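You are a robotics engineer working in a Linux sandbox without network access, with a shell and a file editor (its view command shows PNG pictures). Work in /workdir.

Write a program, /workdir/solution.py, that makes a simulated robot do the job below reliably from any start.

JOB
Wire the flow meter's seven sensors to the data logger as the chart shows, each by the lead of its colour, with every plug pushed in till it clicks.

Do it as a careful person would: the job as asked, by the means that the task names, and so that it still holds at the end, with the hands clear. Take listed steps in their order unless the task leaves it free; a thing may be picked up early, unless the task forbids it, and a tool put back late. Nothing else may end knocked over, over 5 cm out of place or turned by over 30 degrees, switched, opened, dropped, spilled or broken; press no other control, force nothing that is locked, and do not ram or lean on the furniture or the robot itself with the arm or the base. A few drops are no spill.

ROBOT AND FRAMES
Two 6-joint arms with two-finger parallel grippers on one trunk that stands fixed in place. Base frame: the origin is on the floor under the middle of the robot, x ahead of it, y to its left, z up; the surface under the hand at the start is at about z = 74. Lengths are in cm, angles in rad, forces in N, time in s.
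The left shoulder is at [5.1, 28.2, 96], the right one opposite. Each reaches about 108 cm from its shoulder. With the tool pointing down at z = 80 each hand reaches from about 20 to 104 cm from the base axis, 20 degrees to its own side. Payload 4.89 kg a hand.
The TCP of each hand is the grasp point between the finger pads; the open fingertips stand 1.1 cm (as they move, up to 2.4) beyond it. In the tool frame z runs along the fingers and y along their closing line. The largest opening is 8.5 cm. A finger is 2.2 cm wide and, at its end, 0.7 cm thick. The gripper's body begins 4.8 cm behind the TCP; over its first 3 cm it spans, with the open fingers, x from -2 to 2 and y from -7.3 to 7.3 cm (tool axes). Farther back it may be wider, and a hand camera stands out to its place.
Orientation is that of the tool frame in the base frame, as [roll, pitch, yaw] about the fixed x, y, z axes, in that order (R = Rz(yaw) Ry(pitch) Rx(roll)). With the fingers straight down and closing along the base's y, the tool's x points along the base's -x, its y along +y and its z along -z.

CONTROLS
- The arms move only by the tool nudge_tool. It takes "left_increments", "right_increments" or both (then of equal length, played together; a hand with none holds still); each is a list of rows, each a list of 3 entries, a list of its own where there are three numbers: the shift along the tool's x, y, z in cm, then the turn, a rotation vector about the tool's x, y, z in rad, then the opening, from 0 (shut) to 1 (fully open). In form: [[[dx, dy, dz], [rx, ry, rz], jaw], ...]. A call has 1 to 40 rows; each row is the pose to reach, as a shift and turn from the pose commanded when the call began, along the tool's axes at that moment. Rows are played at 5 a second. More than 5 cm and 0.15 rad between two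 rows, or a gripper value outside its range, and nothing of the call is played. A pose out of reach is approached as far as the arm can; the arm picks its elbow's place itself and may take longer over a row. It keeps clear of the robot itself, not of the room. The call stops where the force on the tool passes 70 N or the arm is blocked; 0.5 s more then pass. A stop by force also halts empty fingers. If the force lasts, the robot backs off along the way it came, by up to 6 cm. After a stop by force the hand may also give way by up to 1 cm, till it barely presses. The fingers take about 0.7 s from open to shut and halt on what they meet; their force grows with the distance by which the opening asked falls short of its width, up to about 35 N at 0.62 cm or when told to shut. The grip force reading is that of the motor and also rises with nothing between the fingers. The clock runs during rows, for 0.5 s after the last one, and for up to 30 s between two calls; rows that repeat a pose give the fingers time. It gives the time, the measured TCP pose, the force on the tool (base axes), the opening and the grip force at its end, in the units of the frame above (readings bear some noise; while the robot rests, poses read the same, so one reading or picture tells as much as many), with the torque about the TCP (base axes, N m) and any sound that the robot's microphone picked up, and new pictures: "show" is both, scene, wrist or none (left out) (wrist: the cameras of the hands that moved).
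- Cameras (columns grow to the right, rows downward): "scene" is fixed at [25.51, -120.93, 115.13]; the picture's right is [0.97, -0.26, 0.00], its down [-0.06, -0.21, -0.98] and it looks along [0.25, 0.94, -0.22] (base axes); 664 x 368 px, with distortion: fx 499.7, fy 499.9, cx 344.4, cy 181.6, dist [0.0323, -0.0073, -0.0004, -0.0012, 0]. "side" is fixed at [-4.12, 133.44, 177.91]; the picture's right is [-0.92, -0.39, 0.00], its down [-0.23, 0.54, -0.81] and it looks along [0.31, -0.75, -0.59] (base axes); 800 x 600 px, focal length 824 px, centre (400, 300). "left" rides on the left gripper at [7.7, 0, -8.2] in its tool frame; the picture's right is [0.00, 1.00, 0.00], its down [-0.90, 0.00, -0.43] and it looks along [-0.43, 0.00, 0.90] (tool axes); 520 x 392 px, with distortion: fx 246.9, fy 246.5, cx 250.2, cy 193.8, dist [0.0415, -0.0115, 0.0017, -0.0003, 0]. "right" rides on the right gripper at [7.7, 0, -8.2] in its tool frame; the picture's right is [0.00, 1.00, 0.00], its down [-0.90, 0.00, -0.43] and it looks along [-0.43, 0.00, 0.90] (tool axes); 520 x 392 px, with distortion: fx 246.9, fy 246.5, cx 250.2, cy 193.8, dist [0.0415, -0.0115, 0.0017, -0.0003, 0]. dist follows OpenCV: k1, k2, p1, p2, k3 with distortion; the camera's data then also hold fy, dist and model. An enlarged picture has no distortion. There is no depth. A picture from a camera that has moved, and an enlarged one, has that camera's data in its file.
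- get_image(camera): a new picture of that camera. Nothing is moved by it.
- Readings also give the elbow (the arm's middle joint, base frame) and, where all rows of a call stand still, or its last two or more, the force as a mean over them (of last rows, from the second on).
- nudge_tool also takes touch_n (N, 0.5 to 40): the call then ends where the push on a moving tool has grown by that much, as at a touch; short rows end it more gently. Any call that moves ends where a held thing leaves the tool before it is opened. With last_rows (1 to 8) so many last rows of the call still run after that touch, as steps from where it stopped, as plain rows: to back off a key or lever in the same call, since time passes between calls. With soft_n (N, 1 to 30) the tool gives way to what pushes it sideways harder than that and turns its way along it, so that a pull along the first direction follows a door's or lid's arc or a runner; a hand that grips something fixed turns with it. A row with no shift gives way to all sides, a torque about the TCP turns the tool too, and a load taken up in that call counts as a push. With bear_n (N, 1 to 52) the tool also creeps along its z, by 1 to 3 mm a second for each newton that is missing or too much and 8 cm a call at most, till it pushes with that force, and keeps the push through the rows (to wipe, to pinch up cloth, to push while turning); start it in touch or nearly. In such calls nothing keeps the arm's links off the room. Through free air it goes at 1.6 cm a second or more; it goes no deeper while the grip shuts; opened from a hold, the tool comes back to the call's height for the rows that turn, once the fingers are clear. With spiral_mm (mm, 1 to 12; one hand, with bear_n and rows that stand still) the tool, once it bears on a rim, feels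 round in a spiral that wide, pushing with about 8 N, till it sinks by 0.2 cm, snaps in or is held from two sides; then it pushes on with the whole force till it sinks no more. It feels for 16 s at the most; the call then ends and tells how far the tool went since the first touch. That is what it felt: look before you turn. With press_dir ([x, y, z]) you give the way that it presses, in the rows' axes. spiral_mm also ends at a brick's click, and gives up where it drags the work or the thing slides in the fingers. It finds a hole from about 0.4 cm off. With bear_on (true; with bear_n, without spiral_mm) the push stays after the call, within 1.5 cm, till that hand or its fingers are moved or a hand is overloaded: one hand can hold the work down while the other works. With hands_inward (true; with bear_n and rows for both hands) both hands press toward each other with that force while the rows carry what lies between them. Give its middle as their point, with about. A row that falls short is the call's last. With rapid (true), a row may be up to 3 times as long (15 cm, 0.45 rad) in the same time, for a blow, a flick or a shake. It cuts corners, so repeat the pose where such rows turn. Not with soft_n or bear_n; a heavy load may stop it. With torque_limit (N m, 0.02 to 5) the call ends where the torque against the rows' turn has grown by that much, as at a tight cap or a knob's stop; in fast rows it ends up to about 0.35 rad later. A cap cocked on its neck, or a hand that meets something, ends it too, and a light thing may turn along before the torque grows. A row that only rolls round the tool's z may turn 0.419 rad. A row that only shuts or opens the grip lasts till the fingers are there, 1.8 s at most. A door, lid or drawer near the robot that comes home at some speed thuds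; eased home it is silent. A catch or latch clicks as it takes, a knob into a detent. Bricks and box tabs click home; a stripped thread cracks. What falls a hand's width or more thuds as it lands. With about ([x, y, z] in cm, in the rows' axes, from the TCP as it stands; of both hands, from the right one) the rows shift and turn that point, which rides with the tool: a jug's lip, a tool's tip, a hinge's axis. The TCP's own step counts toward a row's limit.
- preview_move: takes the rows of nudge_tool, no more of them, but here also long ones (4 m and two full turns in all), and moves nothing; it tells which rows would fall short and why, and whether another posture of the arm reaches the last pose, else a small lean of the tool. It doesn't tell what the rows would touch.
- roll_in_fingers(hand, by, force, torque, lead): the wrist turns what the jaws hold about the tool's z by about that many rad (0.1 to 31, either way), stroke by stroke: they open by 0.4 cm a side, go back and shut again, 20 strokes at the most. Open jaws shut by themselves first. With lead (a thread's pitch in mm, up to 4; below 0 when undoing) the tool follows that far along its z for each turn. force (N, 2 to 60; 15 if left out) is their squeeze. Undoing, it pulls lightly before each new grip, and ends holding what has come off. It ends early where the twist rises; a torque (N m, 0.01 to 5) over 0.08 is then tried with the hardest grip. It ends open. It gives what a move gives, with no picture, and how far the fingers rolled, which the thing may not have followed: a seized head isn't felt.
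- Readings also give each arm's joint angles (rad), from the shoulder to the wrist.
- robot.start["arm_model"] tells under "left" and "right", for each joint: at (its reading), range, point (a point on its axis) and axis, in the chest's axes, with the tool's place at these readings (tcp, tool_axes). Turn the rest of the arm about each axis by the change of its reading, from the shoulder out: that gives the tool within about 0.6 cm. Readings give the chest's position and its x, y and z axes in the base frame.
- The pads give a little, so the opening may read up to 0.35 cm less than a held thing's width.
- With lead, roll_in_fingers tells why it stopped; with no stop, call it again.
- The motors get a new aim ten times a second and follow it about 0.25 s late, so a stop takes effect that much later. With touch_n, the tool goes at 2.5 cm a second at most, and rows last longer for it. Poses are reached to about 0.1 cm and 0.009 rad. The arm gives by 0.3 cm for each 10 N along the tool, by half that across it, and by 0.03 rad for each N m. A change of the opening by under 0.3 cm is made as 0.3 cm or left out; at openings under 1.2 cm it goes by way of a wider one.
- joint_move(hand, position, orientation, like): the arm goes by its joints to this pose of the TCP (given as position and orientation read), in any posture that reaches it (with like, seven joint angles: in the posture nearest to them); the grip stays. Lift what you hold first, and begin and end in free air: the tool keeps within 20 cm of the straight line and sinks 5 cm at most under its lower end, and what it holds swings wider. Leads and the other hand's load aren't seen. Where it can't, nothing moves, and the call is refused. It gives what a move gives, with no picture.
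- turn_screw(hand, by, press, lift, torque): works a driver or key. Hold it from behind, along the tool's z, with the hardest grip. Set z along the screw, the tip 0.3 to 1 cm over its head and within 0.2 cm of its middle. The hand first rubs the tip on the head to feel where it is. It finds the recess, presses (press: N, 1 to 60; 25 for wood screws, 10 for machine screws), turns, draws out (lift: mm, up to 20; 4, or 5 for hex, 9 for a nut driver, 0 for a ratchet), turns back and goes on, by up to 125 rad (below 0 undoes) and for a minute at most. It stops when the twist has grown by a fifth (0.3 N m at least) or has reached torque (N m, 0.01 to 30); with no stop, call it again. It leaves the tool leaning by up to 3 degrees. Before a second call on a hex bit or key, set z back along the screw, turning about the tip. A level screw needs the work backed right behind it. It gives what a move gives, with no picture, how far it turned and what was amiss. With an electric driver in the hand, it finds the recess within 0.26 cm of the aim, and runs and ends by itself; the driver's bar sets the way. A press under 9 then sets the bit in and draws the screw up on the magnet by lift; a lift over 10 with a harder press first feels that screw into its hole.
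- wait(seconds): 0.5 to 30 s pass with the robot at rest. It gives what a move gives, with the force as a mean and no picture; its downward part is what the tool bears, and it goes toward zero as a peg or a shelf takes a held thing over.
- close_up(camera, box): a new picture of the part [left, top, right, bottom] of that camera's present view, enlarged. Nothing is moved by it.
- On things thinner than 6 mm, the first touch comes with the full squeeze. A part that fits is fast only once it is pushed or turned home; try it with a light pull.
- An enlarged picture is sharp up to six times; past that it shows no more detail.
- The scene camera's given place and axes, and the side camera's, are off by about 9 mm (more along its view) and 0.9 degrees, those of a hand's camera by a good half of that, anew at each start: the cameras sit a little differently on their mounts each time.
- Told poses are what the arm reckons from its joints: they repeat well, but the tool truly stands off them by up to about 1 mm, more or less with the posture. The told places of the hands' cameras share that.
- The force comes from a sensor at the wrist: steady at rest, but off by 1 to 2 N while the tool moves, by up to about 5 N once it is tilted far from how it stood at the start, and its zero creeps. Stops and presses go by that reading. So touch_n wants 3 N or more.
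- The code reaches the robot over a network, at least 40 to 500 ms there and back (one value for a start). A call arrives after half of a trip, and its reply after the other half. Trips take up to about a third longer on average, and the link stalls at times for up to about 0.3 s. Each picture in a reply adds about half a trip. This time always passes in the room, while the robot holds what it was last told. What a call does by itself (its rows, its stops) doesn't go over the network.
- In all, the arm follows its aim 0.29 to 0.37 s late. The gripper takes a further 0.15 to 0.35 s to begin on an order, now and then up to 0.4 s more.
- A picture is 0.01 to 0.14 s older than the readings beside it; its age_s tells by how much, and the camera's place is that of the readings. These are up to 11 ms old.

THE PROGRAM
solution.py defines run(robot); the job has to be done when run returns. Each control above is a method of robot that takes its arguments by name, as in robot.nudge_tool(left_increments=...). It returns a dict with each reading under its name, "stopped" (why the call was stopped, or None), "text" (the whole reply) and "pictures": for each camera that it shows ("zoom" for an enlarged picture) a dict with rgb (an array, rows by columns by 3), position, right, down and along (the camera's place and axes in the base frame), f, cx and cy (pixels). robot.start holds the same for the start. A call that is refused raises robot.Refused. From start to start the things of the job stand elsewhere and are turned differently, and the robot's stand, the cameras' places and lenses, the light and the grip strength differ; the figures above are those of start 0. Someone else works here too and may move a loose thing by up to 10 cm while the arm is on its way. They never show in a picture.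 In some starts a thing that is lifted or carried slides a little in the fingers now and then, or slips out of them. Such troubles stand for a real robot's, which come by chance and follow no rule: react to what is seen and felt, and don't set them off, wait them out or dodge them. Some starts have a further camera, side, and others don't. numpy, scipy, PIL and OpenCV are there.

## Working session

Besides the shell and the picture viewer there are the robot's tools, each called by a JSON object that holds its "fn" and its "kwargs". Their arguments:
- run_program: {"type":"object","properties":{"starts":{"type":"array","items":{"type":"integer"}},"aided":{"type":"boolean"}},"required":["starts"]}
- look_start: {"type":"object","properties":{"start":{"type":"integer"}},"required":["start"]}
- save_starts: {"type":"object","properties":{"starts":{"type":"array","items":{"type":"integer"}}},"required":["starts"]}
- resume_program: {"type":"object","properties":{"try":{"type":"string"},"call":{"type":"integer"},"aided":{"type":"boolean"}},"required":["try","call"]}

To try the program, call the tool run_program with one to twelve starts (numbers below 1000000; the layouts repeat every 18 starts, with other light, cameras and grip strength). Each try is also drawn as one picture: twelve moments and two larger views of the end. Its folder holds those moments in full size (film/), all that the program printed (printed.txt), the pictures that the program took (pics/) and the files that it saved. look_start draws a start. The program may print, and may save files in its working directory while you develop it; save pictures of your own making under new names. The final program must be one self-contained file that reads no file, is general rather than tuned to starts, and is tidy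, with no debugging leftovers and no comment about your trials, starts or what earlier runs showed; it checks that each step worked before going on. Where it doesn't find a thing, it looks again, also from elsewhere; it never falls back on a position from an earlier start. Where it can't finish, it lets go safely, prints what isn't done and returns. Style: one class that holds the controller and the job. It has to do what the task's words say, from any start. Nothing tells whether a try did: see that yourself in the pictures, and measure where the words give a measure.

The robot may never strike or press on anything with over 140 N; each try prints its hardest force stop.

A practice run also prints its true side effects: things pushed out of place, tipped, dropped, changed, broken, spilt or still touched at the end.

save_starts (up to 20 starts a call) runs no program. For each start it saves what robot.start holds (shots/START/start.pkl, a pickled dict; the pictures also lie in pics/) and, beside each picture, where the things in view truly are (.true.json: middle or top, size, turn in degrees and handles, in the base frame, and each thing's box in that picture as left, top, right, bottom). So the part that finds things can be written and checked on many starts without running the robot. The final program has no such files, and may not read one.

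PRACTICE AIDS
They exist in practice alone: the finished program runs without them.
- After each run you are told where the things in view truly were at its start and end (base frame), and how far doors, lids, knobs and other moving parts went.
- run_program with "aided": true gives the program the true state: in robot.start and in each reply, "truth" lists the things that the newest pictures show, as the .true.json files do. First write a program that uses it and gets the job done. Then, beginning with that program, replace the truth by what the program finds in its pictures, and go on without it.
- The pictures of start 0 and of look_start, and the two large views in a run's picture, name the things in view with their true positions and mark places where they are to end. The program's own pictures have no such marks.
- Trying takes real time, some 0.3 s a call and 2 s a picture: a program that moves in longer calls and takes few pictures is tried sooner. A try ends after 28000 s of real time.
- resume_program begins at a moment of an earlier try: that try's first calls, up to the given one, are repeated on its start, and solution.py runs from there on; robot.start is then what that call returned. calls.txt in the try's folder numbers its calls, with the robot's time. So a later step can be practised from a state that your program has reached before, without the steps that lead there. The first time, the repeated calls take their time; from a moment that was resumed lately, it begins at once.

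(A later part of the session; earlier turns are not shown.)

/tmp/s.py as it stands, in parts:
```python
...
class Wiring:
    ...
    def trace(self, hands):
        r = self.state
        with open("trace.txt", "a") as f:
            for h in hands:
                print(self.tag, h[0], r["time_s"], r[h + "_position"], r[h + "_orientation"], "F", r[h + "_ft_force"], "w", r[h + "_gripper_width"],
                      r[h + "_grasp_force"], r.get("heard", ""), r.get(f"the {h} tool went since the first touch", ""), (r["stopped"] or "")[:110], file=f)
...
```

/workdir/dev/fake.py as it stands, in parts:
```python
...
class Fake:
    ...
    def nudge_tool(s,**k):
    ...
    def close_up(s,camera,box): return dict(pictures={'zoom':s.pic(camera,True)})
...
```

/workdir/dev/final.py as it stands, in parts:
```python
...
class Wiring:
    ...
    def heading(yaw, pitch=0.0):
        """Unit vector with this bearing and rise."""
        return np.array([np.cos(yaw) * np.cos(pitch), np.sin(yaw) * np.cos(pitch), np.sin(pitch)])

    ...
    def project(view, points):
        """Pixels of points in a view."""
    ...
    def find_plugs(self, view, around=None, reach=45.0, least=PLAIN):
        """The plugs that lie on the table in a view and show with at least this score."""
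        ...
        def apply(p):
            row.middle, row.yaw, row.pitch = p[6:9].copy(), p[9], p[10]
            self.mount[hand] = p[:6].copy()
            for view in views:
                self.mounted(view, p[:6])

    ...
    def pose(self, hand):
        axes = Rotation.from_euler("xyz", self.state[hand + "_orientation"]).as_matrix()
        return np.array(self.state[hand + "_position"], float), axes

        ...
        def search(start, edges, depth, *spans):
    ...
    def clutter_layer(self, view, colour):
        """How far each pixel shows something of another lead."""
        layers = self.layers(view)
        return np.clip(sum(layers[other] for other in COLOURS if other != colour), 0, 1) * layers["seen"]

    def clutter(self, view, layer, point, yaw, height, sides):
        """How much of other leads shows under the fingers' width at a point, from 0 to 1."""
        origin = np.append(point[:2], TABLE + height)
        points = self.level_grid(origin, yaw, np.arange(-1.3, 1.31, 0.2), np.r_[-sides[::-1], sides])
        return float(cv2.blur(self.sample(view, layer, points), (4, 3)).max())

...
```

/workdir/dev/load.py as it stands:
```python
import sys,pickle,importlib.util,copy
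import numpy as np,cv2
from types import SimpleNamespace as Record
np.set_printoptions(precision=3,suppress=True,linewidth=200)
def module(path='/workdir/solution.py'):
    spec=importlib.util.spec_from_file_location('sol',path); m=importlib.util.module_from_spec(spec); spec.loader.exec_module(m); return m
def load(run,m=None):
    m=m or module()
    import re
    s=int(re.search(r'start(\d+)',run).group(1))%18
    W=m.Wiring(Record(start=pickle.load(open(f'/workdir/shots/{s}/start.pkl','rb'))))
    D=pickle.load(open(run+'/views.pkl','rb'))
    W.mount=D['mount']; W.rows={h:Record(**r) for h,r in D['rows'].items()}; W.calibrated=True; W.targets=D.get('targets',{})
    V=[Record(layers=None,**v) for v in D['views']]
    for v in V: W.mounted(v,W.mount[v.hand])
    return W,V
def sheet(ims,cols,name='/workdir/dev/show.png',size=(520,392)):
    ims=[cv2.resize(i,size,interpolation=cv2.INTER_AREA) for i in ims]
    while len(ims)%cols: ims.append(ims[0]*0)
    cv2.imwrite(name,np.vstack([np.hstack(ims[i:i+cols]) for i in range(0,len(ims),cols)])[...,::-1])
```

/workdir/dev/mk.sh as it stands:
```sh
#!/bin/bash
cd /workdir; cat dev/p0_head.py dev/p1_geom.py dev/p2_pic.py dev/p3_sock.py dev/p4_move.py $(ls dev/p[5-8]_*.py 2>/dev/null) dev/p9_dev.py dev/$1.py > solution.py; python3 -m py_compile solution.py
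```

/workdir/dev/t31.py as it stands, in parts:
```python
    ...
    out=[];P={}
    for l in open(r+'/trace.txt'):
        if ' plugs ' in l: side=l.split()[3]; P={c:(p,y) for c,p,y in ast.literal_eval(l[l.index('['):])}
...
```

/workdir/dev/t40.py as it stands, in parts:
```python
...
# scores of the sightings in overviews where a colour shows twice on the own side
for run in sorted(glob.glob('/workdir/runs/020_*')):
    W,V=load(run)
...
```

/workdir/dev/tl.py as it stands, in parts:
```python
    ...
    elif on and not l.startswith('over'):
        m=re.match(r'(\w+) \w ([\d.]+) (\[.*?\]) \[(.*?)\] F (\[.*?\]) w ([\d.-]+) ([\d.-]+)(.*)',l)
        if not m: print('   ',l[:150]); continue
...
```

View /workdir/dev/show.png

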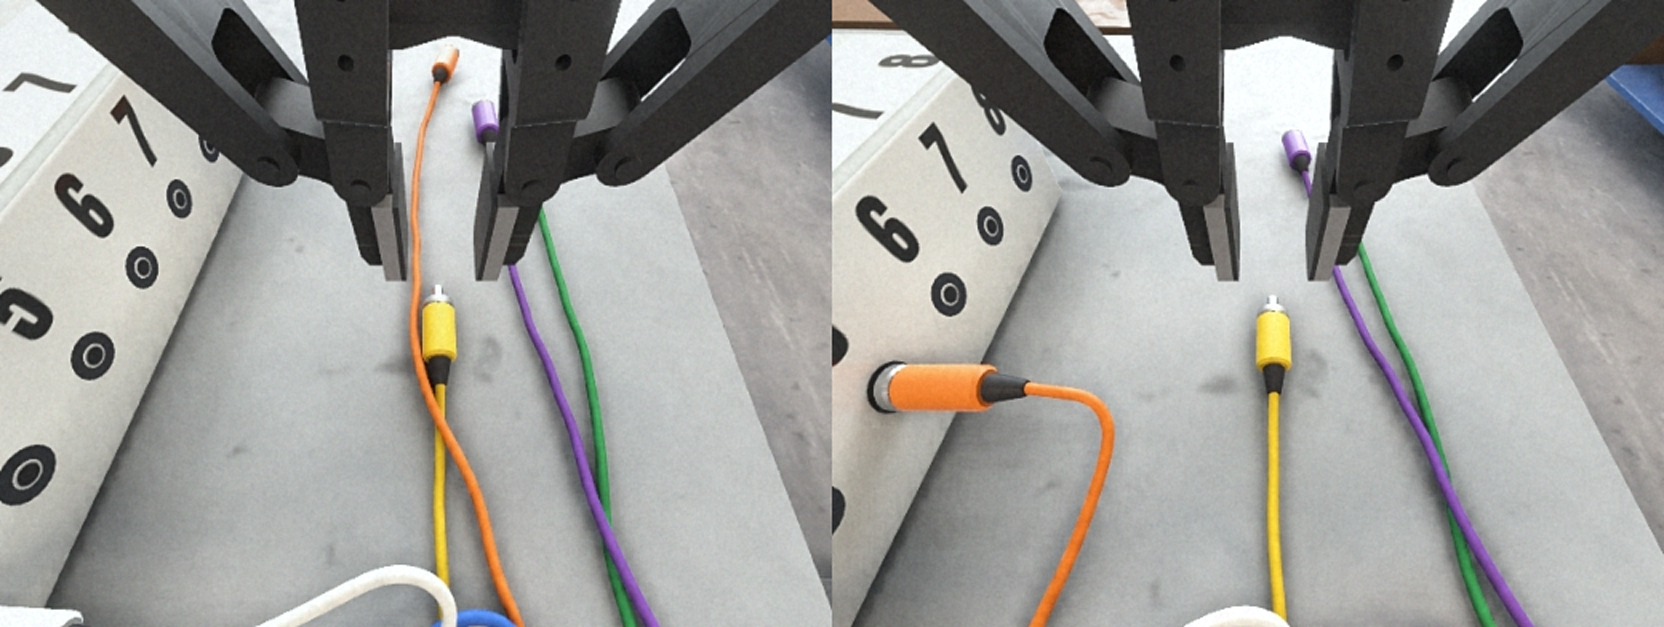

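View /workdir/runs/024_start106/film.png

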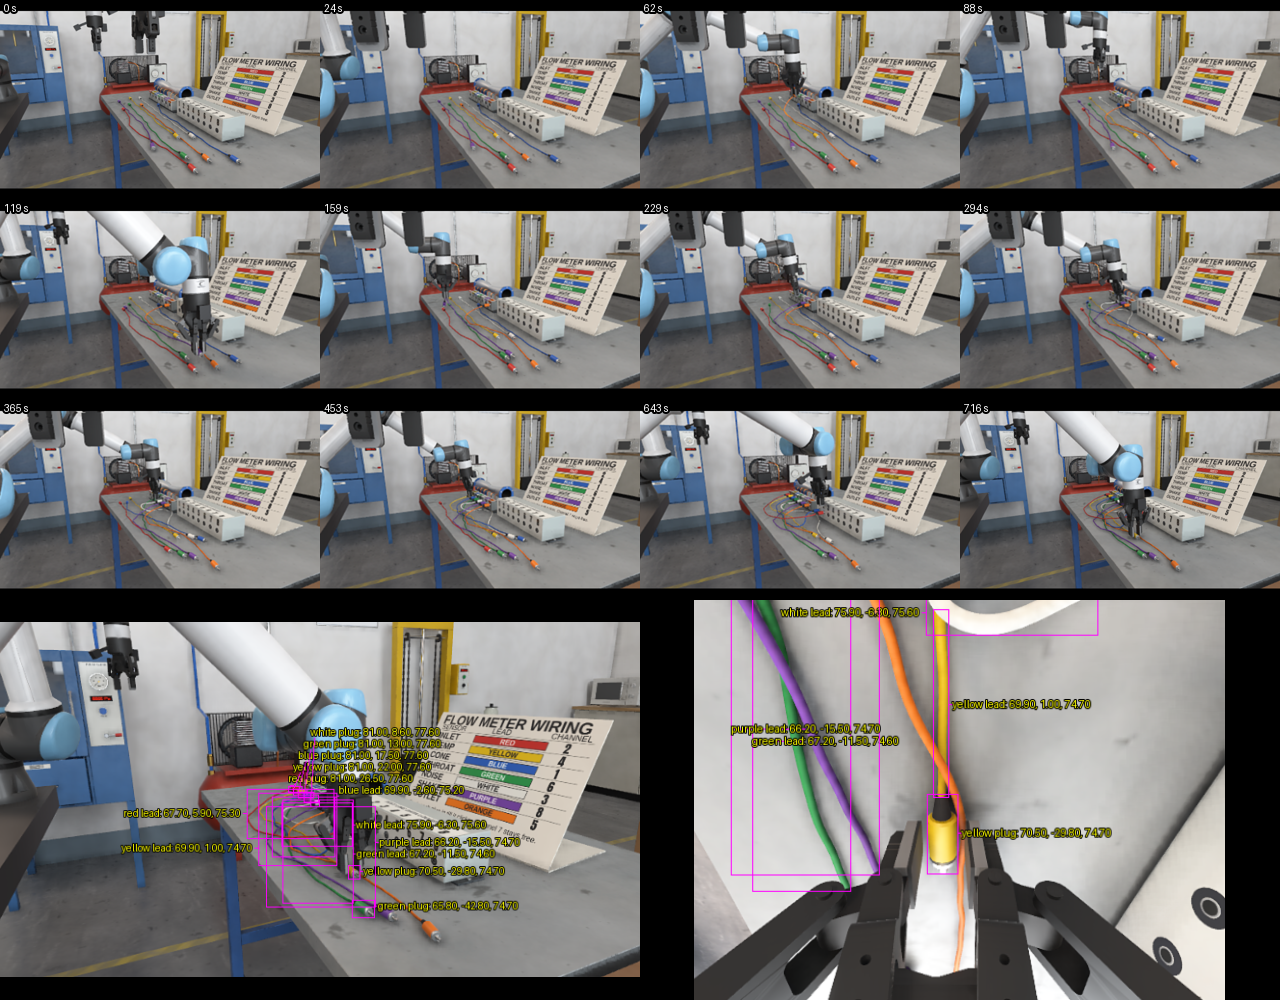

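```bash
cd /workdir; cat > solution.py <<'E'
import cv2, numpy as np
def run(robot):
    ims=[]
    def show(r,tag):
        print(tag,r["time_s"],r["right_position"],r["right_ft_force"],r["right_wrist_torque"],r["right_gripper_width"],r["right_grasp_force"],(r["stopped"] or "")[:80])
        ims.append(robot.close_up(camera="right",box=[190,130,310,290])["pictures"]["zoom"]["rgb"])
    show(robot.start,"start")
    for w in (1.9,1.6,1.3,0):
        show(robot.nudge_tool(right_increments=[[[0,0,0],[0,0,0],w/8.5]]),w)
    cv2.imwrite("steps.png",np.hstack(ims)[...,::-1])
E
```

```text
(no output)
```

{"fn": "resume_program", "kwargs": {"try": "021_start106", "call": 252}}

```text
start 106: the program ran to its end; ended at 726 s after 9 calls; force stops 0; side effects: flow yellow lead b is still touched; flow orange lead is still touched; picture: runs/025_start106/film.png
truly, at the start (base frame, cm): red lead middle [61.5, -19.4, 74.2]; red plug middle [62.0, 12.2, 74.7], turned -179.0 degrees; red plug middle [64.7, -50.9, 74.7], turned 2.0 degrees; yellow lead middle [71.0, 1.7, 74.2]; yellow plug middle [71.8, 33.6, 74.7], turned 179.0 degrees; yellow plug middle [70.6, -30.3, 74.7], turned -1.0 degrees; blue lead middle [78.1, -20.2, 74.2]; blue plug middle [81.2, 11.4, 74.7], turned 162.0 degrees; blue plug middle [78.1, -52.2, 74.7], turned 0.0 degrees; green lead middle [66.0, -12.1, 74.2]; green plug middle [67.4, 19.8, 74.7], turned 177.0 degrees; green plug middle [66.0, -44.0, 74.7], turned 7.0 degrees; white lead middle [76.6, -0.7, 74.2]; white plug middle [77.4, 31.3, 74.7], turned 178.0 degrees; white plug middle [75.8, -32.7, 74.7], turned -2.0 degrees; purple lead middle [63.3, -2.6, 74.3]
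truly, at the end (base frame, cm): red lead middle [67.7, 6.0, 75.3]; red plug middle [81.0, 26.5, 77.6], turned 93.0 degrees; red plug middle [81.0, -14.7, 77.6], turned 93.0 degrees; yellow lead middle [69.9, 1.0, 74.7]; yellow plug middle [81.0, 22.0, 77.6], turned 92.0 degrees; yellow plug middle [70.6, -29.8, 74.7], turned 4.0 degrees; blue lead middle [69.9, -2.6, 75.2]; blue plug middle [81.0, 17.5, 77.6], turned 93.0 degrees; blue plug middle [81.0, -10.8, 77.6], turned 93.0 degrees; green lead middle [67.1, -11.5, 74.6]; green plug middle [81.0, 13.0, 77.6], turned 93.0 degrees; green plug middle [65.8, -42.8, 74.7], turned 8.0 degrees; white lead middle [75.9, -6.3, 75.6]; white plug middle [81.0, 8.6, 77.6], turned 92.0 degrees; white plug middle [80.9, -18.6, 77.5], turned -97.0 degrees; purple lead middle [66.2, -15.5, 74.7]
start 716.3 [70.59, -29.47, 77.0] [0.2, -0.1, 0.0] [0.05, 0.05, 0.01] 2.24 0.2 
1.9 718.6 [70.6, -29.47, 77.01] [0.2, -0.3, 0.1] [0.06, 0.05, 0.0] 1.97 0.1 
1.6 720.9 [70.59, -29.47, 77.01] [0.3, -0.1, -0.1] [0.02, 0.05, 0.01] 1.67 0.9 
1.3 723.2 [70.59, -29.47, 77.01] [0.0, -0.2, 0.1] [0.05, 0.03, 0.01] 1.49 5.7 
0 725.2 [70.58, -29.46, 77.02] [-0.1, -0.1, 0.5] [0.03, 0.07, -0.01] 1.4 35.0
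```

```bash
cd /workdir; cat > solution.py <<'E'
def run(robot):
    r=robot.nudge_tool(right_increments=[[[0,0,0],[0,0,0],0]])
    print(r["time_s"],r["right_position"],r["right_ft_force"],r["right_gripper_width"],r["right_grasp_force"],(r["stopped"] or "")[:80])
E
```

```text
(no output)
```

{"fn": "resume_program", "kwargs": {"try": "021_start106", "call": 252}}

```text
start 106: the program ran to its end; ended at 719 s after 1 calls; force stops 1, the hardest at 194 N; side effects: flow yellow lead b is still touched; picture: runs/026_start106/film.png
truly, at the start (base frame, cm): red lead middle [61.5, -19.4, 74.2]; red plug middle [62.0, 12.2, 74.7], turned -179.0 degrees; red plug middle [64.7, -50.9, 74.7], turned 2.0 degrees; yellow lead middle [71.0, 1.7, 74.2]; yellow plug middle [71.8, 33.6, 74.7], turned 179.0 degrees; yellow plug middle [70.6, -30.3, 74.7], turned -1.0 degrees; blue lead middle [78.1, -20.2, 74.2]; blue plug middle [81.2, 11.4, 74.7], turned 162.0 degrees; blue plug middle [78.1, -52.2, 74.7], turned 0.0 degrees; green lead middle [66.0, -12.1, 74.2]; green plug middle [67.4, 19.8, 74.7], turned 177.0 degrees; green plug middle [66.0, -44.0, 74.7], turned 7.0 degrees; white lead middle [76.6, -0.7, 74.2]; white plug middle [77.4, 31.3, 74.7], turned 178.0 degrees; white plug middle [75.8, -32.7, 74.7], turned -2.0 degrees; purple lead middle [63.3, -2.6, 74.3]
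truly, at the end (base frame, cm): red lead middle [67.7, 5.9, 75.3]; red plug middle [81.0, 26.5, 77.6], turned 93.0 degrees; red plug middle [81.0, -14.7, 77.6], turned 93.0 degrees; yellow lead middle [69.9, 0.8, 74.7]; yellow plug middle [81.0, 22.0, 77.6], turned 93.0 degrees; yellow plug middle [70.3, -30.2, 74.7], turned 1.0 degrees; blue lead middle [69.8, -2.6, 75.2]; blue plug middle [81.0, 17.5, 77.6], turned 93.0 degrees; blue plug middle [81.0, -10.8, 77.6], turned 93.0 degrees; green lead middle [67.1, -11.5, 74.7]; green plug middle [81.0, 13.0, 77.6], turned 93.0 degrees; green plug middle [65.8, -42.7, 74.7], turned 8.0 degrees; white lead middle [75.9, -6.2, 75.6]; white plug middle [81.0, 8.6, 77.6], turned 92.0 degrees; white plug middle [80.9, -18.6, 77.5], turned -97.0 degrees; purple lead middle [66.2, -15.5, 74.7]
718.8 [70.7, -29.38, 77.93] [0.6, 0.9, 5.8] 0.0 25.1 stopped in row 1 (right hand): the force on the tool passed its limit at 194 N (
```

```bash
cd /workdir; cat > solution.py <<'E'
def run(robot):
    r=robot.nudge_tool(right_increments=[[[0,0,0],[0,0,0],w/8.5] for w in (1.88,1.56,1.24,0)])
    print(r["time_s"],r["right_position"],r["right_ft_force"],r["right_gripper_width"],r["right_grasp_force"],(r["stopped"] or "")[:80])
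E
```

```text
(no output)
```

{"fn": "resume_program", "kwargs": {"try": "021_start106", "call": 252}}

```text
start 106: the program ran to its end; ended at 718 s after 1 calls; force stops 0; side effects: flow yellow lead b is still touched; flow orange lead is still touched; picture: runs/027_start106/film.png
truly, at the start (base frame, cm): red lead middle [61.5, -19.4, 74.2]; red plug middle [62.0, 12.2, 74.7], turned -179.0 degrees; red plug middle [64.7, -50.9, 74.7], turned 2.0 degrees; yellow lead middle [71.0, 1.7, 74.2]; yellow plug middle [71.8, 33.6, 74.7], turned 179.0 degrees; yellow plug middle [70.6, -30.3, 74.7], turned -1.0 degrees; blue lead middle [78.1, -20.2, 74.2]; blue plug middle [81.2, 11.4, 74.7], turned 162.0 degrees; blue plug middle [78.1, -52.2, 74.7], turned 0.0 degrees; green lead middle [66.0, -12.1, 74.2]; green plug middle [67.4, 19.8, 74.7], turned 177.0 degrees; green plug middle [66.0, -44.0, 74.7], turned 7.0 degrees; white lead middle [76.6, -0.7, 74.2]; white plug middle [77.4, 31.3, 74.7], turned 178.0 degrees; white plug middle [75.8, -32.7, 74.7], turned -2.0 degrees; purple lead middle [63.3, -2.6, 74.3]
truly, at the end (base frame, cm): red lead middle [67.7, 5.9, 75.3]; red plug middle [81.0, 26.5, 77.6], turned 93.0 degrees; red plug middle [81.0, -14.7, 77.6], turned 93.0 degrees; yellow lead middle [69.9, 1.0, 74.7]; yellow plug middle [81.0, 22.0, 77.6], turned 93.0 degrees; yellow plug middle [70.6, -29.8, 74.7], turned 4.0 degrees; blue lead middle [69.9, -2.6, 75.2]; blue plug middle [81.0, 17.5, 77.6], turned 93.0 degrees; blue plug middle [81.0, -10.8, 77.6], turned 93.0 degrees; green lead middle [67.1, -11.5, 74.6]; green plug middle [81.0, 13.0, 77.6], turned 93.0 degrees; green plug middle [65.8,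 -42.7, 74.7], turned 8.0 degrees; white lead middle [75.9, -6.3, 75.6]; white plug middle [81.0, 8.6, 77.6], turned 92.0 degrees; white plug middle [80.9, -18.6, 77.5], turned -97.0 degrees; purple lead middle [66.2, -15.5, 74.7]
718.3 [70.59, -29.48, 77.03] [-0.2, -0.5, 0.8] 1.4 34.6
```

```bash
cd /workdir; cat > solution.py <<'E'
import numpy as np, re
from scipy.spatial.transform import Rotation as R
def run(robot):
    rng=np.random.default_rng(1); r=robot.start
    P=np.array(r["right_position"]); A=R.from_euler("xyz",r["right_orientation"])
    def go(r,goal,w,n,**k):
        a=R.from_euler("xyz",r["right_orientation"]); d=a.inv().apply(goal-np.array(r["right_position"])); s=(a.inv()*A).as_rotvec()
        return robot.nudge_tool(right_increments=[[list(d*(i+1)/n),list(s*(i+1)/n),w/8.5] for i in range(n)],**k)
    out={0:[],1:[]}
    for k in range(80):
        mode=(k+1)%2
        g=P+[rng.uniform(-0.1,0.3),rng.uniform(-0.3,0.1),rng.uniform(-0.4,0.15)]
        r=go(r,P+[0.1,0,0.8],2.3,2); r=go(r,g,2.3,4,touch_n=4)
        r=robot.nudge_tool(right_increments=[[[0,0,0],[0,0,0],w/8.5] for w in ((1.88,1.56,1.24,0) if mode else (0,))])
        m=re.search(r"limit at (\d+)",r["stopped"] or "")
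        out[mode].append(f"{r['right_gripper_width']:.2f}/{np.linalg.norm(r['right_ft_force']):.0f}"+(f"!{m.group(1)}" if m else ""))
        r=robot.nudge_tool(right_increments=[[[0,0,0],[0,0,0],2.3/8.5]])
        if k in (20,79): robot.close_up(camera="right",box=[190,130,310,290])
    for m in out: print("slow" if m else "fast"," ".join(out[m]))
E
```

```text
(no output)
```

{"fn": "resume_program", "kwargs": {"try": "021_start106", "call": 252}}

```text
start 106: the program ran to its end; ended at 1284 s after 322 calls; force stops 0; side effects: none; picture: runs/028_start106/film.png
truly, at the start (base frame, cm): red lead middle [61.5, -19.4, 74.2]; red plug middle [62.0, 12.2, 74.7], turned -179.0 degrees; red plug middle [64.7, -50.9, 74.7], turned 2.0 degrees; yellow lead middle [71.0, 1.7, 74.2]; yellow plug middle [71.8, 33.6, 74.7], turned 179.0 degrees; yellow plug middle [70.6, -30.3, 74.7], turned -1.0 degrees; blue lead middle [78.1, -20.2, 74.2]; blue plug middle [81.2, 11.4, 74.7], turned 162.0 degrees; blue plug middle [78.1, -52.2, 74.7], turned 0.0 degrees; green lead middle [66.0, -12.1, 74.2]; green plug middle [67.4, 19.8, 74.7], turned 177.0 degrees; green plug middle [66.0, -44.0, 74.7], turned 7.0 degrees; white lead middle [76.6, -0.7, 74.2]; white plug middle [77.4, 31.3, 74.7], turned 178.0 degrees; white plug middle [75.8, -32.7, 74.7], turned -2.0 degrees; purple lead middle [63.3, -2.6, 74.3]
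truly, at the end (base frame, cm): red lead middle [67.6, 6.0, 75.3]; red plug middle [80.9, 26.5, 77.6], turned 93.0 degrees; red plug middle [81.0, -14.7, 77.6], turned 92.0 degrees; yellow lead middle [69.9, -2.0, 74.7]; yellow plug middle [81.0, 22.0, 77.6], turned 93.0 degrees; yellow plug middle [70.8, -33.5, 74.7], turned 4.0 degrees; blue lead middle [69.5, -2.3, 75.1]; blue plug middle [81.0, 17.5, 77.6], turned 93.0 degrees; blue plug middle [81.0, -10.8, 77.6], turned 94.0 degrees; green lead middle [66.9, -11.1, 74.7]; green plug middle [81.0, 13.0, 77.6], turned 94.0 degrees; green plug middle [65.8, -42.4, 74.7], turned 7.0 degrees; white lead middle [75.8, -6.2, 75.6]; white plug middle [81.0, 8.6, 77.6], turned 92.0 degrees; white plug middle [80.9, -18.6, 77.5], turned -95.0 degrees; purple lead middle [66.2, -15.5, 74.8]
fast 1.40/1 1.40/1 1.43/2 1.35/1 1.40/1 1.40/1 1.35/1 1.40/0 1.40/0 0.81/1 1.11/0 1.40/1 0.00/4 0.76/1 0.76/1 0.76/0 0.73/1 0.73/1 0.00/6 0.76/0 0.76/0 0.76/1 0.00/5 0.76/1 0.76/0 0.00/6 0.00/4 0.00/4 0.68/1 0.65/1 0.73/1 0.16/3 0.65/0 0.19/1 0.41/1 0.32/1 0.00/1 0.57/1 0.19/1 0.35/0
slow 1.35/1 1.40/0 1.40/1 1.40/0 1.40/1 1.40/1 1.40/1 1.40/0 0.00/8 1.35/0 1.43/0 0.00/6 1.11/1 0.00/7 0.00/6 0.81/1 0.73/1 0.00/5 0.81/1 0.76/1 0.00/6 0.76/1 0.00/6 0.73/1 0.73/1 0.76/1 0.73/1 0.68/1 0.00/3 0.68/1 0.68/1 0.00/4 0.59/2 0.00/4 0.27/0 0.27/0 0.24/2 0.51/1 0.57/1 0.41/1
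```

```bash
cd /workdir; echo 0 > /tmp/counter; cat > solution.py <<'E'
import numpy as np, re
def run(robot):
    k=int(open("/tmp/counter").read()); open("/tmp/counter","w").write(str(k+1))
    d=[[0,0.12,0],[0,-0.12,0.1],[0.2,0,0.25],[0,0,-0.1]][k//2]; mode=k%2
    robot.nudge_tool(right_increments=[[d,[0,0,0],2.2/8.5]])
    r=robot.nudge_tool(right_increments=[[[0,0,0],[0,0,0],w/8.5] for w in ((1.88,1.56,1.24,0) if mode else (0,))])
    print("slow" if mode else "fast",d,r["right_position"],r["right_ft_force"],r["right_gripper_width"],r["right_grasp_force"],(r["stopped"] or "")[:80])
E
```

```text
(no output)
```

{"fn": "resume_program", "kwargs": {"try": "021_start106", "call": 252}}

```text
start 106: the program ran to its end; ended at 724 s after 2 calls; force stops 0; side effects: flow yellow lead b is still touched; flow orange lead is still touched; picture: runs/029_start106/film.png
truly, at the start (base frame, cm): red lead middle [61.5, -19.4, 74.2]; red plug middle [62.0, 12.2, 74.7], turned -179.0 degrees; red plug middle [64.7, -50.9, 74.7], turned 2.0 degrees; yellow lead middle [71.0, 1.7, 74.2]; yellow plug middle [71.8, 33.6, 74.7], turned 179.0 degrees; yellow plug middle [70.6, -30.3, 74.7], turned -1.0 degrees; blue lead middle [78.1, -20.2, 74.2]; blue plug middle [81.2, 11.4, 74.7], turned 162.0 degrees; blue plug middle [78.1, -52.2, 74.7], turned 0.0 degrees; green lead middle [66.0, -12.1, 74.2]; green plug middle [67.4, 19.8, 74.7], turned 177.0 degrees; green plug middle [66.0, -44.0, 74.7], turned 7.0 degrees; white lead middle [76.6, -0.7, 74.2]; white plug middle [77.4, 31.3, 74.7], turned 178.0 degrees; white plug middle [75.8, -32.7, 74.7], turned -2.0 degrees; purple lead middle [63.3, -2.6, 74.3]
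truly, at the end (base frame, cm): red lead middle [67.7, 6.0, 75.3]; red plug middle [81.0, 26.5, 77.6], turned 93.0 degrees; red plug middle [81.0, -14.7, 77.6], turned 93.0 degrees; yellow lead middle [69.9, 1.0, 74.7]; yellow plug middle [81.0, 22.0, 77.6], turned 92.0 degrees; yellow plug middle [70.6, -29.8, 74.7], turned 4.0 degrees; blue lead middle [69.9, -2.6, 75.2]; blue plug middle [81.0, 17.5, 77.6], turned 93.0 degrees; blue plug middle [81.0, -10.8, 77.6], turned 93.0 degrees; green lead middle [67.1, -11.5, 74.6]; green plug middle [81.0, 13.0, 77.6], turned 93.0 degrees; green plug middle [65.8, -42.7, 74.7], turned 8.0 degrees; white lead middle [75.9, -6.3, 75.6]; white plug middle [81.0, 8.6, 77.6], turned 92.0 degrees; white plug middle [80.9, -18.6, 77.5], turned -97.0 degrees; purple lead middle [66.2, -15.5, 74.7]
fast [0, 0.12, 0] [70.73, -29.46, 76.99] [1.7, -0.7, -2.4] 1.43 34.8
```

{"fn": "resume_program", "kwargs": {"try": "021_start106", "call": 252}}

```text
start 106: the program ran to its end; ended at 721 s after 2 calls; force stops 0; side effects: flow yellow lead b is still touched; flow orange lead is still touched; picture: runs/030_start106/film.png
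truly, at the start (base frame, cm): red lead middle [61.5, -19.4, 74.2]; red plug middle [62.0, 12.2, 74.7], turned -179.0 degrees; red plug middle [64.7, -50.9, 74.7], turned 2.0 degrees; yellow lead middle [71.0, 1.7, 74.2]; yellow plug middle [71.8, 33.6, 74.7], turned 179.0 degrees; yellow plug middle [70.6, -30.3, 74.7], turned -1.0 degrees; blue lead middle [78.1, -20.2, 74.2]; blue plug middle [81.2, 11.4, 74.7], turned 162.0 degrees; blue plug middle [78.1, -52.2, 74.7], turned 0.0 degrees; green lead middle [66.0, -12.1, 74.2]; green plug middle [67.4, 19.8, 74.7], turned 177.0 degrees; green plug middle [66.0, -44.0, 74.7], turned 7.0 degrees; white lead middle [76.6, -0.7, 74.2]; white plug middle [77.4, 31.3, 74.7], turned 178.0 degrees; white plug middle [75.8, -32.7, 74.7], turned -2.0 degrees; purple lead middle [63.3, -2.6, 74.3]
truly, at the end (base frame, cm): red lead middle [67.7, 6.0, 75.3]; red plug middle [81.0, 26.5, 77.6], turned 93.0 degrees; red plug middle [81.0, -14.7, 77.6], turned 93.0 degrees; yellow lead middle [70.0, 0.6, 74.7]; yellow plug middle [81.0, 22.0, 77.6], turned 93.0 degrees; yellow plug middle [70.8, -30.5, 74.7], turned -2.0 degrees; blue lead middle [69.8, -2.6, 75.2]; blue plug middle [81.0, 17.5, 77.6], turned 93.0 degrees; blue plug middle [81.0, -10.8, 77.6], turned 93.0 degrees; green lead middle [67.1, -11.5, 74.7]; green plug middle [81.0, 13.0, 77.6], turned 93.0 degrees; green plug middle [65.8, -42.7, 74.7], turned 8.0 degrees; white lead middle [75.9, -6.2, 75.6]; white plug middle [81.0, 8.6, 77.6], turned 92.0 degrees; white plug middle [80.9, -18.6, 77.5], turned -97.0 degrees; purple lead middle [66.2, -15.5, 74.7]
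slow [0, 0.12, 0] [70.83, -29.41, 77.75] [0.7, 0.3, 15.4] 0.27 30.5
```

{"fn": "resume_program", "kwargs": {"try": "021_start106", "call": 252}}

```text
start 106: the program ran to its end; ended at 719 s after 2 calls; force stops 0; side effects: flow yellow lead b is still touched; flow orange lead is still touched; picture: runs/031_start106/film.png
truly, at the start (base frame, cm): red lead middle [61.5, -19.4, 74.2]; red plug middle [62.0, 12.2, 74.7], turned -179.0 degrees; red plug middle [64.7, -50.9, 74.7], turned 2.0 degrees; yellow lead middle [71.0, 1.7, 74.2]; yellow plug middle [71.8, 33.6, 74.7], turned 179.0 degrees; yellow plug middle [70.6, -30.3, 74.7], turned -1.0 degrees; blue lead middle [78.1, -20.2, 74.2]; blue plug middle [81.2, 11.4, 74.7], turned 162.0 degrees; blue plug middle [78.1, -52.2, 74.7], turned 0.0 degrees; green lead middle [66.0, -12.1, 74.2]; green plug middle [67.4, 19.8, 74.7], turned 177.0 degrees; green plug middle [66.0, -44.0, 74.7], turned 7.0 degrees; white lead middle [76.6, -0.7, 74.2]; white plug middle [77.4, 31.3, 74.7], turned 178.0 degrees; white plug middle [75.8, -32.7, 74.7], turned -2.0 degrees; purple lead middle [63.3, -2.6, 74.3]
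truly, at the end (base frame, cm): red lead middle [67.7, 6.0, 75.3]; red plug middle [81.0, 26.5, 77.6], turned 93.0 degrees; red plug middle [81.0, -14.7, 77.6], turned 93.0 degrees; yellow lead middle [69.9, 1.0, 74.7]; yellow plug middle [81.0, 22.0, 77.6], turned 93.0 degrees; yellow plug middle [70.4, -29.9, 74.7], turned 4.0 degrees; blue lead middle [69.9, -2.6, 75.2]; blue plug middle [81.0, 17.5, 77.6], turned 93.0 degrees; blue plug middle [81.0, -10.8, 77.6], turned 93.0 degrees; green lead middle [67.1, -11.5, 74.6]; green plug middle [81.0, 13.0, 77.6], turned 93.0 degrees; green plug middle [65.8, -42.7, 74.7], turned 8.0 degrees; white lead middle [75.9, -6.3, 75.6]; white plug middle [81.0, 8.6, 77.6], turned 92.0 degrees; white plug middle [80.9, -18.6, 77.5], turned -97.0 degrees; purple lead middle [66.2, -15.5, 74.7]
fast [0, -0.12, 0.1] [70.43, -29.5, 76.96] [-0.1, 0.1, 2.5] 1.4 34.5
```

{"fn": "resume_program", "kwargs": {"try": "021_start106", "call": 252}}

```text
start 106: the program ran to its end; ended at 720 s after 2 calls; force stops 0; side effects: flow yellow lead b is still touched; flow orange lead is still touched; picture: runs/032_start106/film.png
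truly, at the start (base frame, cm): red lead middle [61.5, -19.4, 74.2]; red plug middle [62.0, 12.2, 74.7], turned -179.0 degrees; red plug middle [64.7, -50.9, 74.7], turned 2.0 degrees; yellow lead middle [71.0, 1.7, 74.2]; yellow plug middle [71.8, 33.6, 74.7], turned 179.0 degrees; yellow plug middle [70.6, -30.3, 74.7], turned -1.0 degrees; blue lead middle [78.1, -20.2, 74.2]; blue plug middle [81.2, 11.4, 74.7], turned 162.0 degrees; blue plug middle [78.1, -52.2, 74.7], turned 0.0 degrees; green lead middle [66.0, -12.1, 74.2]; green plug middle [67.4, 19.8, 74.7], turned 177.0 degrees; green plug middle [66.0, -44.0, 74.7], turned 7.0 degrees; white lead middle [76.6, -0.7, 74.2]; white plug middle [77.4, 31.3, 74.7], turned 178.0 degrees; white plug middle [75.8, -32.7, 74.7], turned -2.0 degrees; purple lead middle [63.3, -2.6, 74.3]
truly, at the end (base frame, cm): red lead middle [67.7, 5.9, 75.3]; red plug middle [81.0, 26.5, 77.6], turned 93.0 degrees; red plug middle [81.0, -14.7, 77.6], turned 93.0 degrees; yellow lead middle [69.9, 1.0, 74.7]; yellow plug middle [81.0, 22.0, 77.6], turned 93.0 degrees; yellow plug middle [70.4, -29.9, 74.7], turned 5.0 degrees; blue lead middle [69.9, -2.6, 75.2]; blue plug middle [81.0, 17.5, 77.6], turned 93.0 degrees; blue plug middle [81.0, -10.8, 77.6], turned 93.0 degrees; green lead middle [67.1, -11.5, 74.6]; green plug middle [81.0, 13.0, 77.6], turned 93.0 degrees; green plug middle [65.8, -42.7, 74.7], turned 8.0 degrees; white lead middle [75.9, -6.3, 75.6]; white plug middle [81.0, 8.6, 77.6], turned 92.0 degrees; white plug middle [80.9, -18.6, 77.5], turned -97.0 degrees; purple lead middle [66.2, -15.5, 74.7]
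slow [0, -0.12, 0.1] [70.46, -29.51, 76.95] [0.9, -1.0, 1.2] 1.4 34.5
```

{"fn": "resume_program", "kwargs": {"try": "021_start106", "call": 252}}

```text
start 106: the program ran to its end; ended at 719 s after 2 calls; force stops 0; side effects: flow yellow lead b is still touched; flow orange lead is still touched; picture: runs/033_start106/film.png
truly, at the start (base frame, cm): red lead middle [61.5, -19.4, 74.2]; red plug middle [62.0, 12.2, 74.7], turned -179.0 degrees; red plug middle [64.7, -50.9, 74.7], turned 2.0 degrees; yellow lead middle [71.0, 1.7, 74.2]; yellow plug middle [71.8, 33.6, 74.7], turned 179.0 degrees; yellow plug middle [70.6, -30.3, 74.7], turned -1.0 degrees; blue lead middle [78.1, -20.2, 74.2]; blue plug middle [81.2, 11.4, 74.7], turned 162.0 degrees; blue plug middle [78.1, -52.2, 74.7], turned 0.0 degrees; green lead middle [66.0, -12.1, 74.2]; green plug middle [67.4, 19.8, 74.7], turned 177.0 degrees; green plug middle [66.0, -44.0, 74.7], turned 7.0 degrees; white lead middle [76.6, -0.7, 74.2]; white plug middle [77.4, 31.3, 74.7], turned 178.0 degrees; white plug middle [75.8, -32.7, 74.7], turned -2.0 degrees; purple lead middle [63.3, -2.6, 74.3]
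truly, at the end (base frame, cm): red lead middle [67.7, 5.9, 75.3]; red plug middle [81.0, 26.5, 77.6], turned 93.0 degrees; red plug middle [81.0, -14.7, 77.6], turned 93.0 degrees; yellow lead middle [69.9, 1.0, 74.7]; yellow plug middle [81.0, 22.0, 77.6], turned 93.0 degrees; yellow plug middle [70.6, -29.8, 74.9], turned 9.0 degrees; blue lead middle [69.9, -2.6, 75.2]; blue plug middle [81.0, 17.5, 77.6], turned 93.0 degrees; blue plug middle [81.0, -10.8, 77.6], turned 93.0 degrees; green lead middle [67.1, -11.5, 74.6]; green plug middle [81.0, 13.0, 77.6], turned 93.0 degrees; green plug middle [65.8, -42.7, 74.7], turned 8.0 degrees; white lead middle [75.9, -6.3, 75.6]; white plug middle [81.0, 8.6, 77.6], turned 92.0 degrees; white plug middle [80.9, -18.6, 77.5], turned -97.0 degrees; purple lead middle [66.2, -15.5, 74.7]
fast [0.2, 0, 0.25] [70.57, -29.28, 76.76] [0.7, -0.7, 0.2] 1.4 34.9
```

{"fn": "resume_program", "kwargs": {"try": "021_start106", "call": 252}}

```text
start 106: the program ran to its end; ended at 719 s after 2 calls; force stops 0; side effects: flow yellow lead b is still touched; flow orange lead is still touched; picture: runs/034_start106/film.png
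truly, at the start (base frame, cm): red lead middle [61.5, -19.4, 74.2]; red plug middle [62.0, 12.2, 74.7], turned -179.0 degrees; red plug middle [64.7, -50.9, 74.7], turned 2.0 degrees; yellow lead middle [71.0, 1.7, 74.2]; yellow plug middle [71.8, 33.6, 74.7], turned 179.0 degrees; yellow plug middle [70.6, -30.3, 74.7], turned -1.0 degrees; blue lead middle [78.1, -20.2, 74.2]; blue plug middle [81.2, 11.4, 74.7], turned 162.0 degrees; blue plug middle [78.1, -52.2, 74.7], turned 0.0 degrees; green lead middle [66.0, -12.1, 74.2]; green plug middle [67.4, 19.8, 74.7], turned 177.0 degrees; green plug middle [66.0, -44.0, 74.7], turned 7.0 degrees; white lead middle [76.6, -0.7, 74.2]; white plug middle [77.4, 31.3, 74.7], turned 178.0 degrees; white plug middle [75.8, -32.7, 74.7], turned -2.0 degrees; purple lead middle [63.3, -2.6, 74.3]
truly, at the end (base frame, cm): red lead middle [67.7, 5.9, 75.3]; red plug middle [81.0, 26.5, 77.6], turned 93.0 degrees; red plug middle [81.0, -14.7, 77.6], turned 93.0 degrees; yellow lead middle [69.9, 1.0, 74.7]; yellow plug middle [81.0, 22.0, 77.6], turned 93.0 degrees; yellow plug middle [70.6, -29.9, 74.9], turned 10.0 degrees; blue lead middle [69.9, -2.6, 75.2]; blue plug middle [81.0, 17.5, 77.6], turned 93.0 degrees; blue plug middle [81.0, -10.8, 77.6], turned 93.0 degrees; green lead middle [67.1, -11.5, 74.6]; green plug middle [81.0, 13.0, 77.6], turned 93.0 degrees; green plug middle [65.8, -42.7, 74.7], turned 8.0 degrees; white lead middle [75.9, -6.3, 75.6]; white plug middle [81.0, 8.6, 77.6], turned 92.0 degrees; white plug middle [80.9, -18.6, 77.5], turned -97.0 degrees; purple lead middle [66.2, -15.5, 74.7]
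slow [0.2, 0, 0.25] [70.57, -29.28, 76.75] [0.7, -0.6, 0.0] 1.4 34.9
```

```bash
cd /workdir/dev; ./mk.sh x3; cat > t42.py <<'E'
from load import *
import glob,re
out=[];ims=[]
for run in sorted(glob.glob('/workdir/runs/020_*')+glob.glob('/workdir/runs/022_*')):
    W,V=load(run); L=open(run+'/trace.txt').read().splitlines()
    for i,l in enumerate(L):
        m=re.match(r"# ([\d.]+) take (\w+) .*\('(full|shallow|reversed)', ([\d.]+)",l)
        if not m: continue
        t=float(m.group(1)); v=[v for v in V if v.tag=='hover' and v.time<=t+0.01][-1]; W.seated=v.seated
        P=[p for p in W.find_plugs(v,v.pose[0],8.0) if p.colour==m.group(2)]
        if not P: v.layers=None; continue
        p=P[0]; layer=W.clutter_layer(v,p.colour)
        flank=W.clutter(v,layer,p.middle,p.yaw,0.75,np.arange(0.8,1.15,0.1))
        over=W.clutter(v,layer,p.middle-2.6*W.heading(p.yaw),p.yaw,1.0,np.arange(0.05,0.4,0.1))
        across=W.clutter(v,layer,p.middle,p.yaw,1.5,np.arange(0.05,0.4,0.1))
        w=re.search(r' w ([\d.]+)',L[i+2]); 
        out.append((run[-3:],t,m.group(2),m.group(3),round(flank,2),round(over,2),round(across,2),w and w.group(1)))
        if min(flank,over)>0.3:
            c=W.project(v,p.middle).astype(int); im=cv2.getRectSubPix(v.rgb,(130,130),tuple(map(float,c)))[::-1,::-1]; im=cv2.resize(im,(260,260),interpolation=cv2.INTER_CUBIC)
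            cv2.putText(im,f'{m.group(3)[0]} {flank:.1f} {over:.1f} w{out[-1][-1]}',(3,16),0,0.55,(255,255,0),2); ims.append(im); print(out[-1])
        v.layers=None
print(len(out),sum(o[3]=='shallow' for o in out),sum(o[4]>0.3 for o in out))
sheet(ims,6,size=(260,260))
E
timeout 570 python3 t42.py
```

```text
('t84', 264.1, 'green', 'shallow', 1.0, 0.36, 0.09, '1.41')
('t84', 567.3, 'yellow', 'shallow', 0.81, 0.92, 0.0, '1.41')
('t85', 575.6, 'red', 'shallow', 0.98, 0.97, 0.14, '1.4')
('t87', 212.2, 'white', 'shallow', 1.0, 0.66, 0.0, '1.45')
('t87', 508.3, 'white', 'shallow', 1.0, 0.45, 0.0, '1.45')
('t88', 507.0, 'red', 'shallow', 0.95, 0.6, 0.11, '1.4')
('t96', 468.4, 'green', 'shallow', 1.0, 0.98, 0.25, '1.4')
('t98', 94.5, 'purple', 'shallow', 0.99, 1.0, 0.03, '1.36')
('106', 706.0, 'yellow', 'shallow', 0.77, 0.88, 0.22, '1.4')
210 44 25
```

View /workdir/dev/show.png

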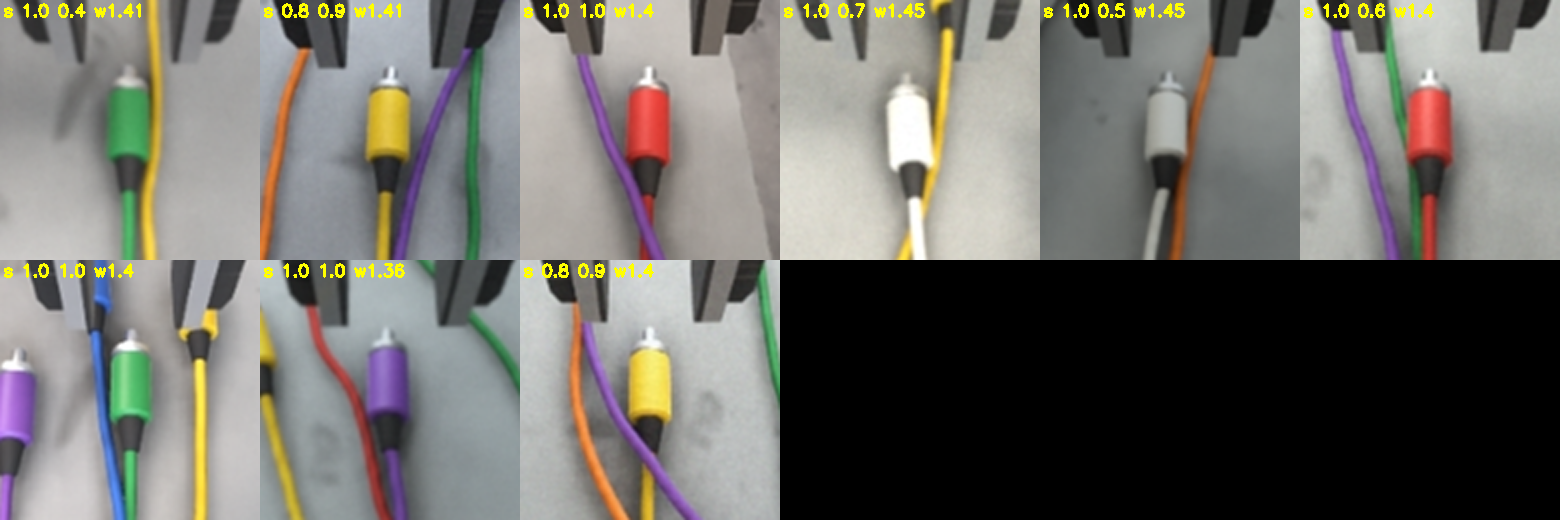

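```bash
cd /workdir; echo 0 > /tmp/counter; cat > solution.py <<'E'
import numpy as np, re
def run(robot):
    k=int(open("/tmp/counter").read()); open("/tmp/counter","w").write(str(k+1))
    d=[[0,0.12,0],[0,0.2,-0.08],[0,0.06,-0.12]][k]
    robot.nudge_tool(right_increments=[[d,[0,0,0],2.2/8.5]])
    for ws in ((1.88,1.56,1.24),(0.92,),(0,)):
        r=robot.nudge_tool(right_increments=[[[0,0,0],[0,0,0],w/8.5] for w in ws])
        print(d,ws,r["time_s"],r["right_position"],r["right_ft_force"],r["right_gripper_width"],r["right_grasp_force"],(r["stopped"] or "")[:80])
E
```

```text
(no output)
```

{"fn": "resume_program", "kwargs": {"try": "021_start106", "call": 252}}

```text
start 106: the program ran to its end; ended at 727 s after 4 calls; force stops 0; side effects: flow yellow lead b is still touched; flow orange lead is still touched; picture: runs/035_start106/film.png
truly, at the start (base frame, cm): red lead middle [61.5, -19.4, 74.2]; red plug middle [62.0, 12.2, 74.7], turned -179.0 degrees; red plug middle [64.7, -50.9, 74.7], turned 2.0 degrees; yellow lead middle [71.0, 1.7, 74.2]; yellow plug middle [71.8, 33.6, 74.7], turned 179.0 degrees; yellow plug middle [70.6, -30.3, 74.7], turned -1.0 degrees; blue lead middle [78.1, -20.2, 74.2]; blue plug middle [81.2, 11.4, 74.7], turned 162.0 degrees; blue plug middle [78.1, -52.2, 74.7], turned 0.0 degrees; green lead middle [66.0, -12.1, 74.2]; green plug middle [67.4, 19.8, 74.7], turned 177.0 degrees; green plug middle [66.0, -44.0, 74.7], turned 7.0 degrees; white lead middle [76.6, -0.7, 74.2]; white plug middle [77.4, 31.3, 74.7], turned 178.0 degrees; white plug middle [75.8, -32.7, 74.7], turned -2.0 degrees; purple lead middle [63.3, -2.6, 74.3]
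truly, at the end (base frame, cm): red lead middle [67.7, 5.9, 75.3]; red plug middle [81.0, 26.5, 77.6], turned 93.0 degrees; red plug middle [81.0, -14.7, 77.6], turned 93.0 degrees; yellow lead middle [70.0, 1.0, 74.7]; yellow plug middle [81.0, 22.0, 77.6], turned 92.0 degrees; yellow plug middle [70.7, -29.8, 74.7], turned 4.0 degrees; blue lead middle [69.9, -2.6, 75.2]; blue plug middle [81.0, 17.5, 77.6], turned 93.0 degrees; blue plug middle [81.0, -10.8, 77.6], turned 93.0 degrees; green lead middle [67.1, -11.5, 74.6]; green plug middle [81.0, 13.0, 77.6], turned 93.0 degrees; green plug middle [65.8, -42.7, 74.7], turned 8.0 degrees; white lead middle [75.9, -6.3, 75.6]; white plug middle [81.0, 8.6, 77.6], turned 92.0 degrees; white plug middle [80.9, -18.6, 77.5], turned -97.0 degrees; purple lead middle [66.2, -15.5, 74.7]
[0, 0.12, 0] (1.88, 1.56, 1.24) 719.8 [70.69, -29.44, 76.98] [0.1, -0.4, 0.1] 1.57 10.1 
[0, 0.12, 0] (0.92,) 725.7 [70.66, -29.52, 77.0] [-2.7, -0.8, 0.4] 1.43 17.3 
[0, 0.12, 0] (0,) 727.3 [70.76, -29.49, 76.99] [0.7, -0.2, -0.2] 1.35 34.9
```

{"fn": "resume_program", "kwargs": {"try": "021_start106", "call": 252}}

```text
start 106: the program ran to its end; ended at 728 s after 4 calls; force stops 0; side effects: flow yellow lead b is still touched; flow orange lead is still touched; picture: runs/036_start106/film.png
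truly, at the start (base frame, cm): red lead middle [61.5, -19.4, 74.2]; red plug middle [62.0, 12.2, 74.7], turned -179.0 degrees; red plug middle [64.7, -50.9, 74.7], turned 2.0 degrees; yellow lead middle [71.0, 1.7, 74.2]; yellow plug middle [71.8, 33.6, 74.7], turned 179.0 degrees; yellow plug middle [70.6, -30.3, 74.7], turned -1.0 degrees; blue lead middle [78.1, -20.2, 74.2]; blue plug middle [81.2, 11.4, 74.7], turned 162.0 degrees; blue plug middle [78.1, -52.2, 74.7], turned 0.0 degrees; green lead middle [66.0, -12.1, 74.2]; green plug middle [67.4, 19.8, 74.7], turned 177.0 degrees; green plug middle [66.0, -44.0, 74.7], turned 7.0 degrees; white lead middle [76.6, -0.7, 74.2]; white plug middle [77.4, 31.3, 74.7], turned 178.0 degrees; white plug middle [75.8, -32.7, 74.7], turned -2.0 degrees; purple lead middle [63.3, -2.6, 74.3]
truly, at the end (base frame, cm): red lead middle [67.7, 5.9, 75.3]; red plug middle [81.0, 26.5, 77.6], turned 93.0 degrees; red plug middle [81.0, -14.7, 77.6], turned 93.0 degrees; yellow lead middle [70.0, 0.8, 74.7]; yellow plug middle [81.0, 22.0, 77.6], turned 92.0 degrees; yellow plug middle [70.6, -30.2, 74.7], turned -2.0 degrees; blue lead middle [69.9, -2.6, 75.2]; blue plug middle [81.0, 17.5, 77.6], turned 93.0 degrees; blue plug middle [81.0, -10.8, 77.6], turned 93.0 degrees; green lead middle [67.1, -11.5, 74.7]; green plug middle [81.0, 13.0, 77.6], turned 93.0 degrees; green plug middle [65.8, -42.7, 74.7], turned 8.0 degrees; white lead middle [75.9, -6.2, 75.6]; white plug middle [81.0, 8.6, 77.6], turned 92.0 degrees; white plug middle [80.9, -18.6, 77.5], turned -97.0 degrees; purple lead middle [66.2, -15.5, 74.7]
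[0, 0.2, -0.08] (1.88, 1.56, 1.24) 719.1 [70.82, -29.46, 77.07] [-0.3, -0.1, -0.1] 1.57 10.2 
[0, 0.2, -0.08] (0.92,) 725.0 [70.81, -29.45, 77.08] [0.5, 0.2, 0.0] 1.43 18.1 
[0, 0.2, -0.08] (0,) 727.4 [70.95, -29.45, 77.81] [-0.5, 0.6, 13.7] 0.32 35.1
```

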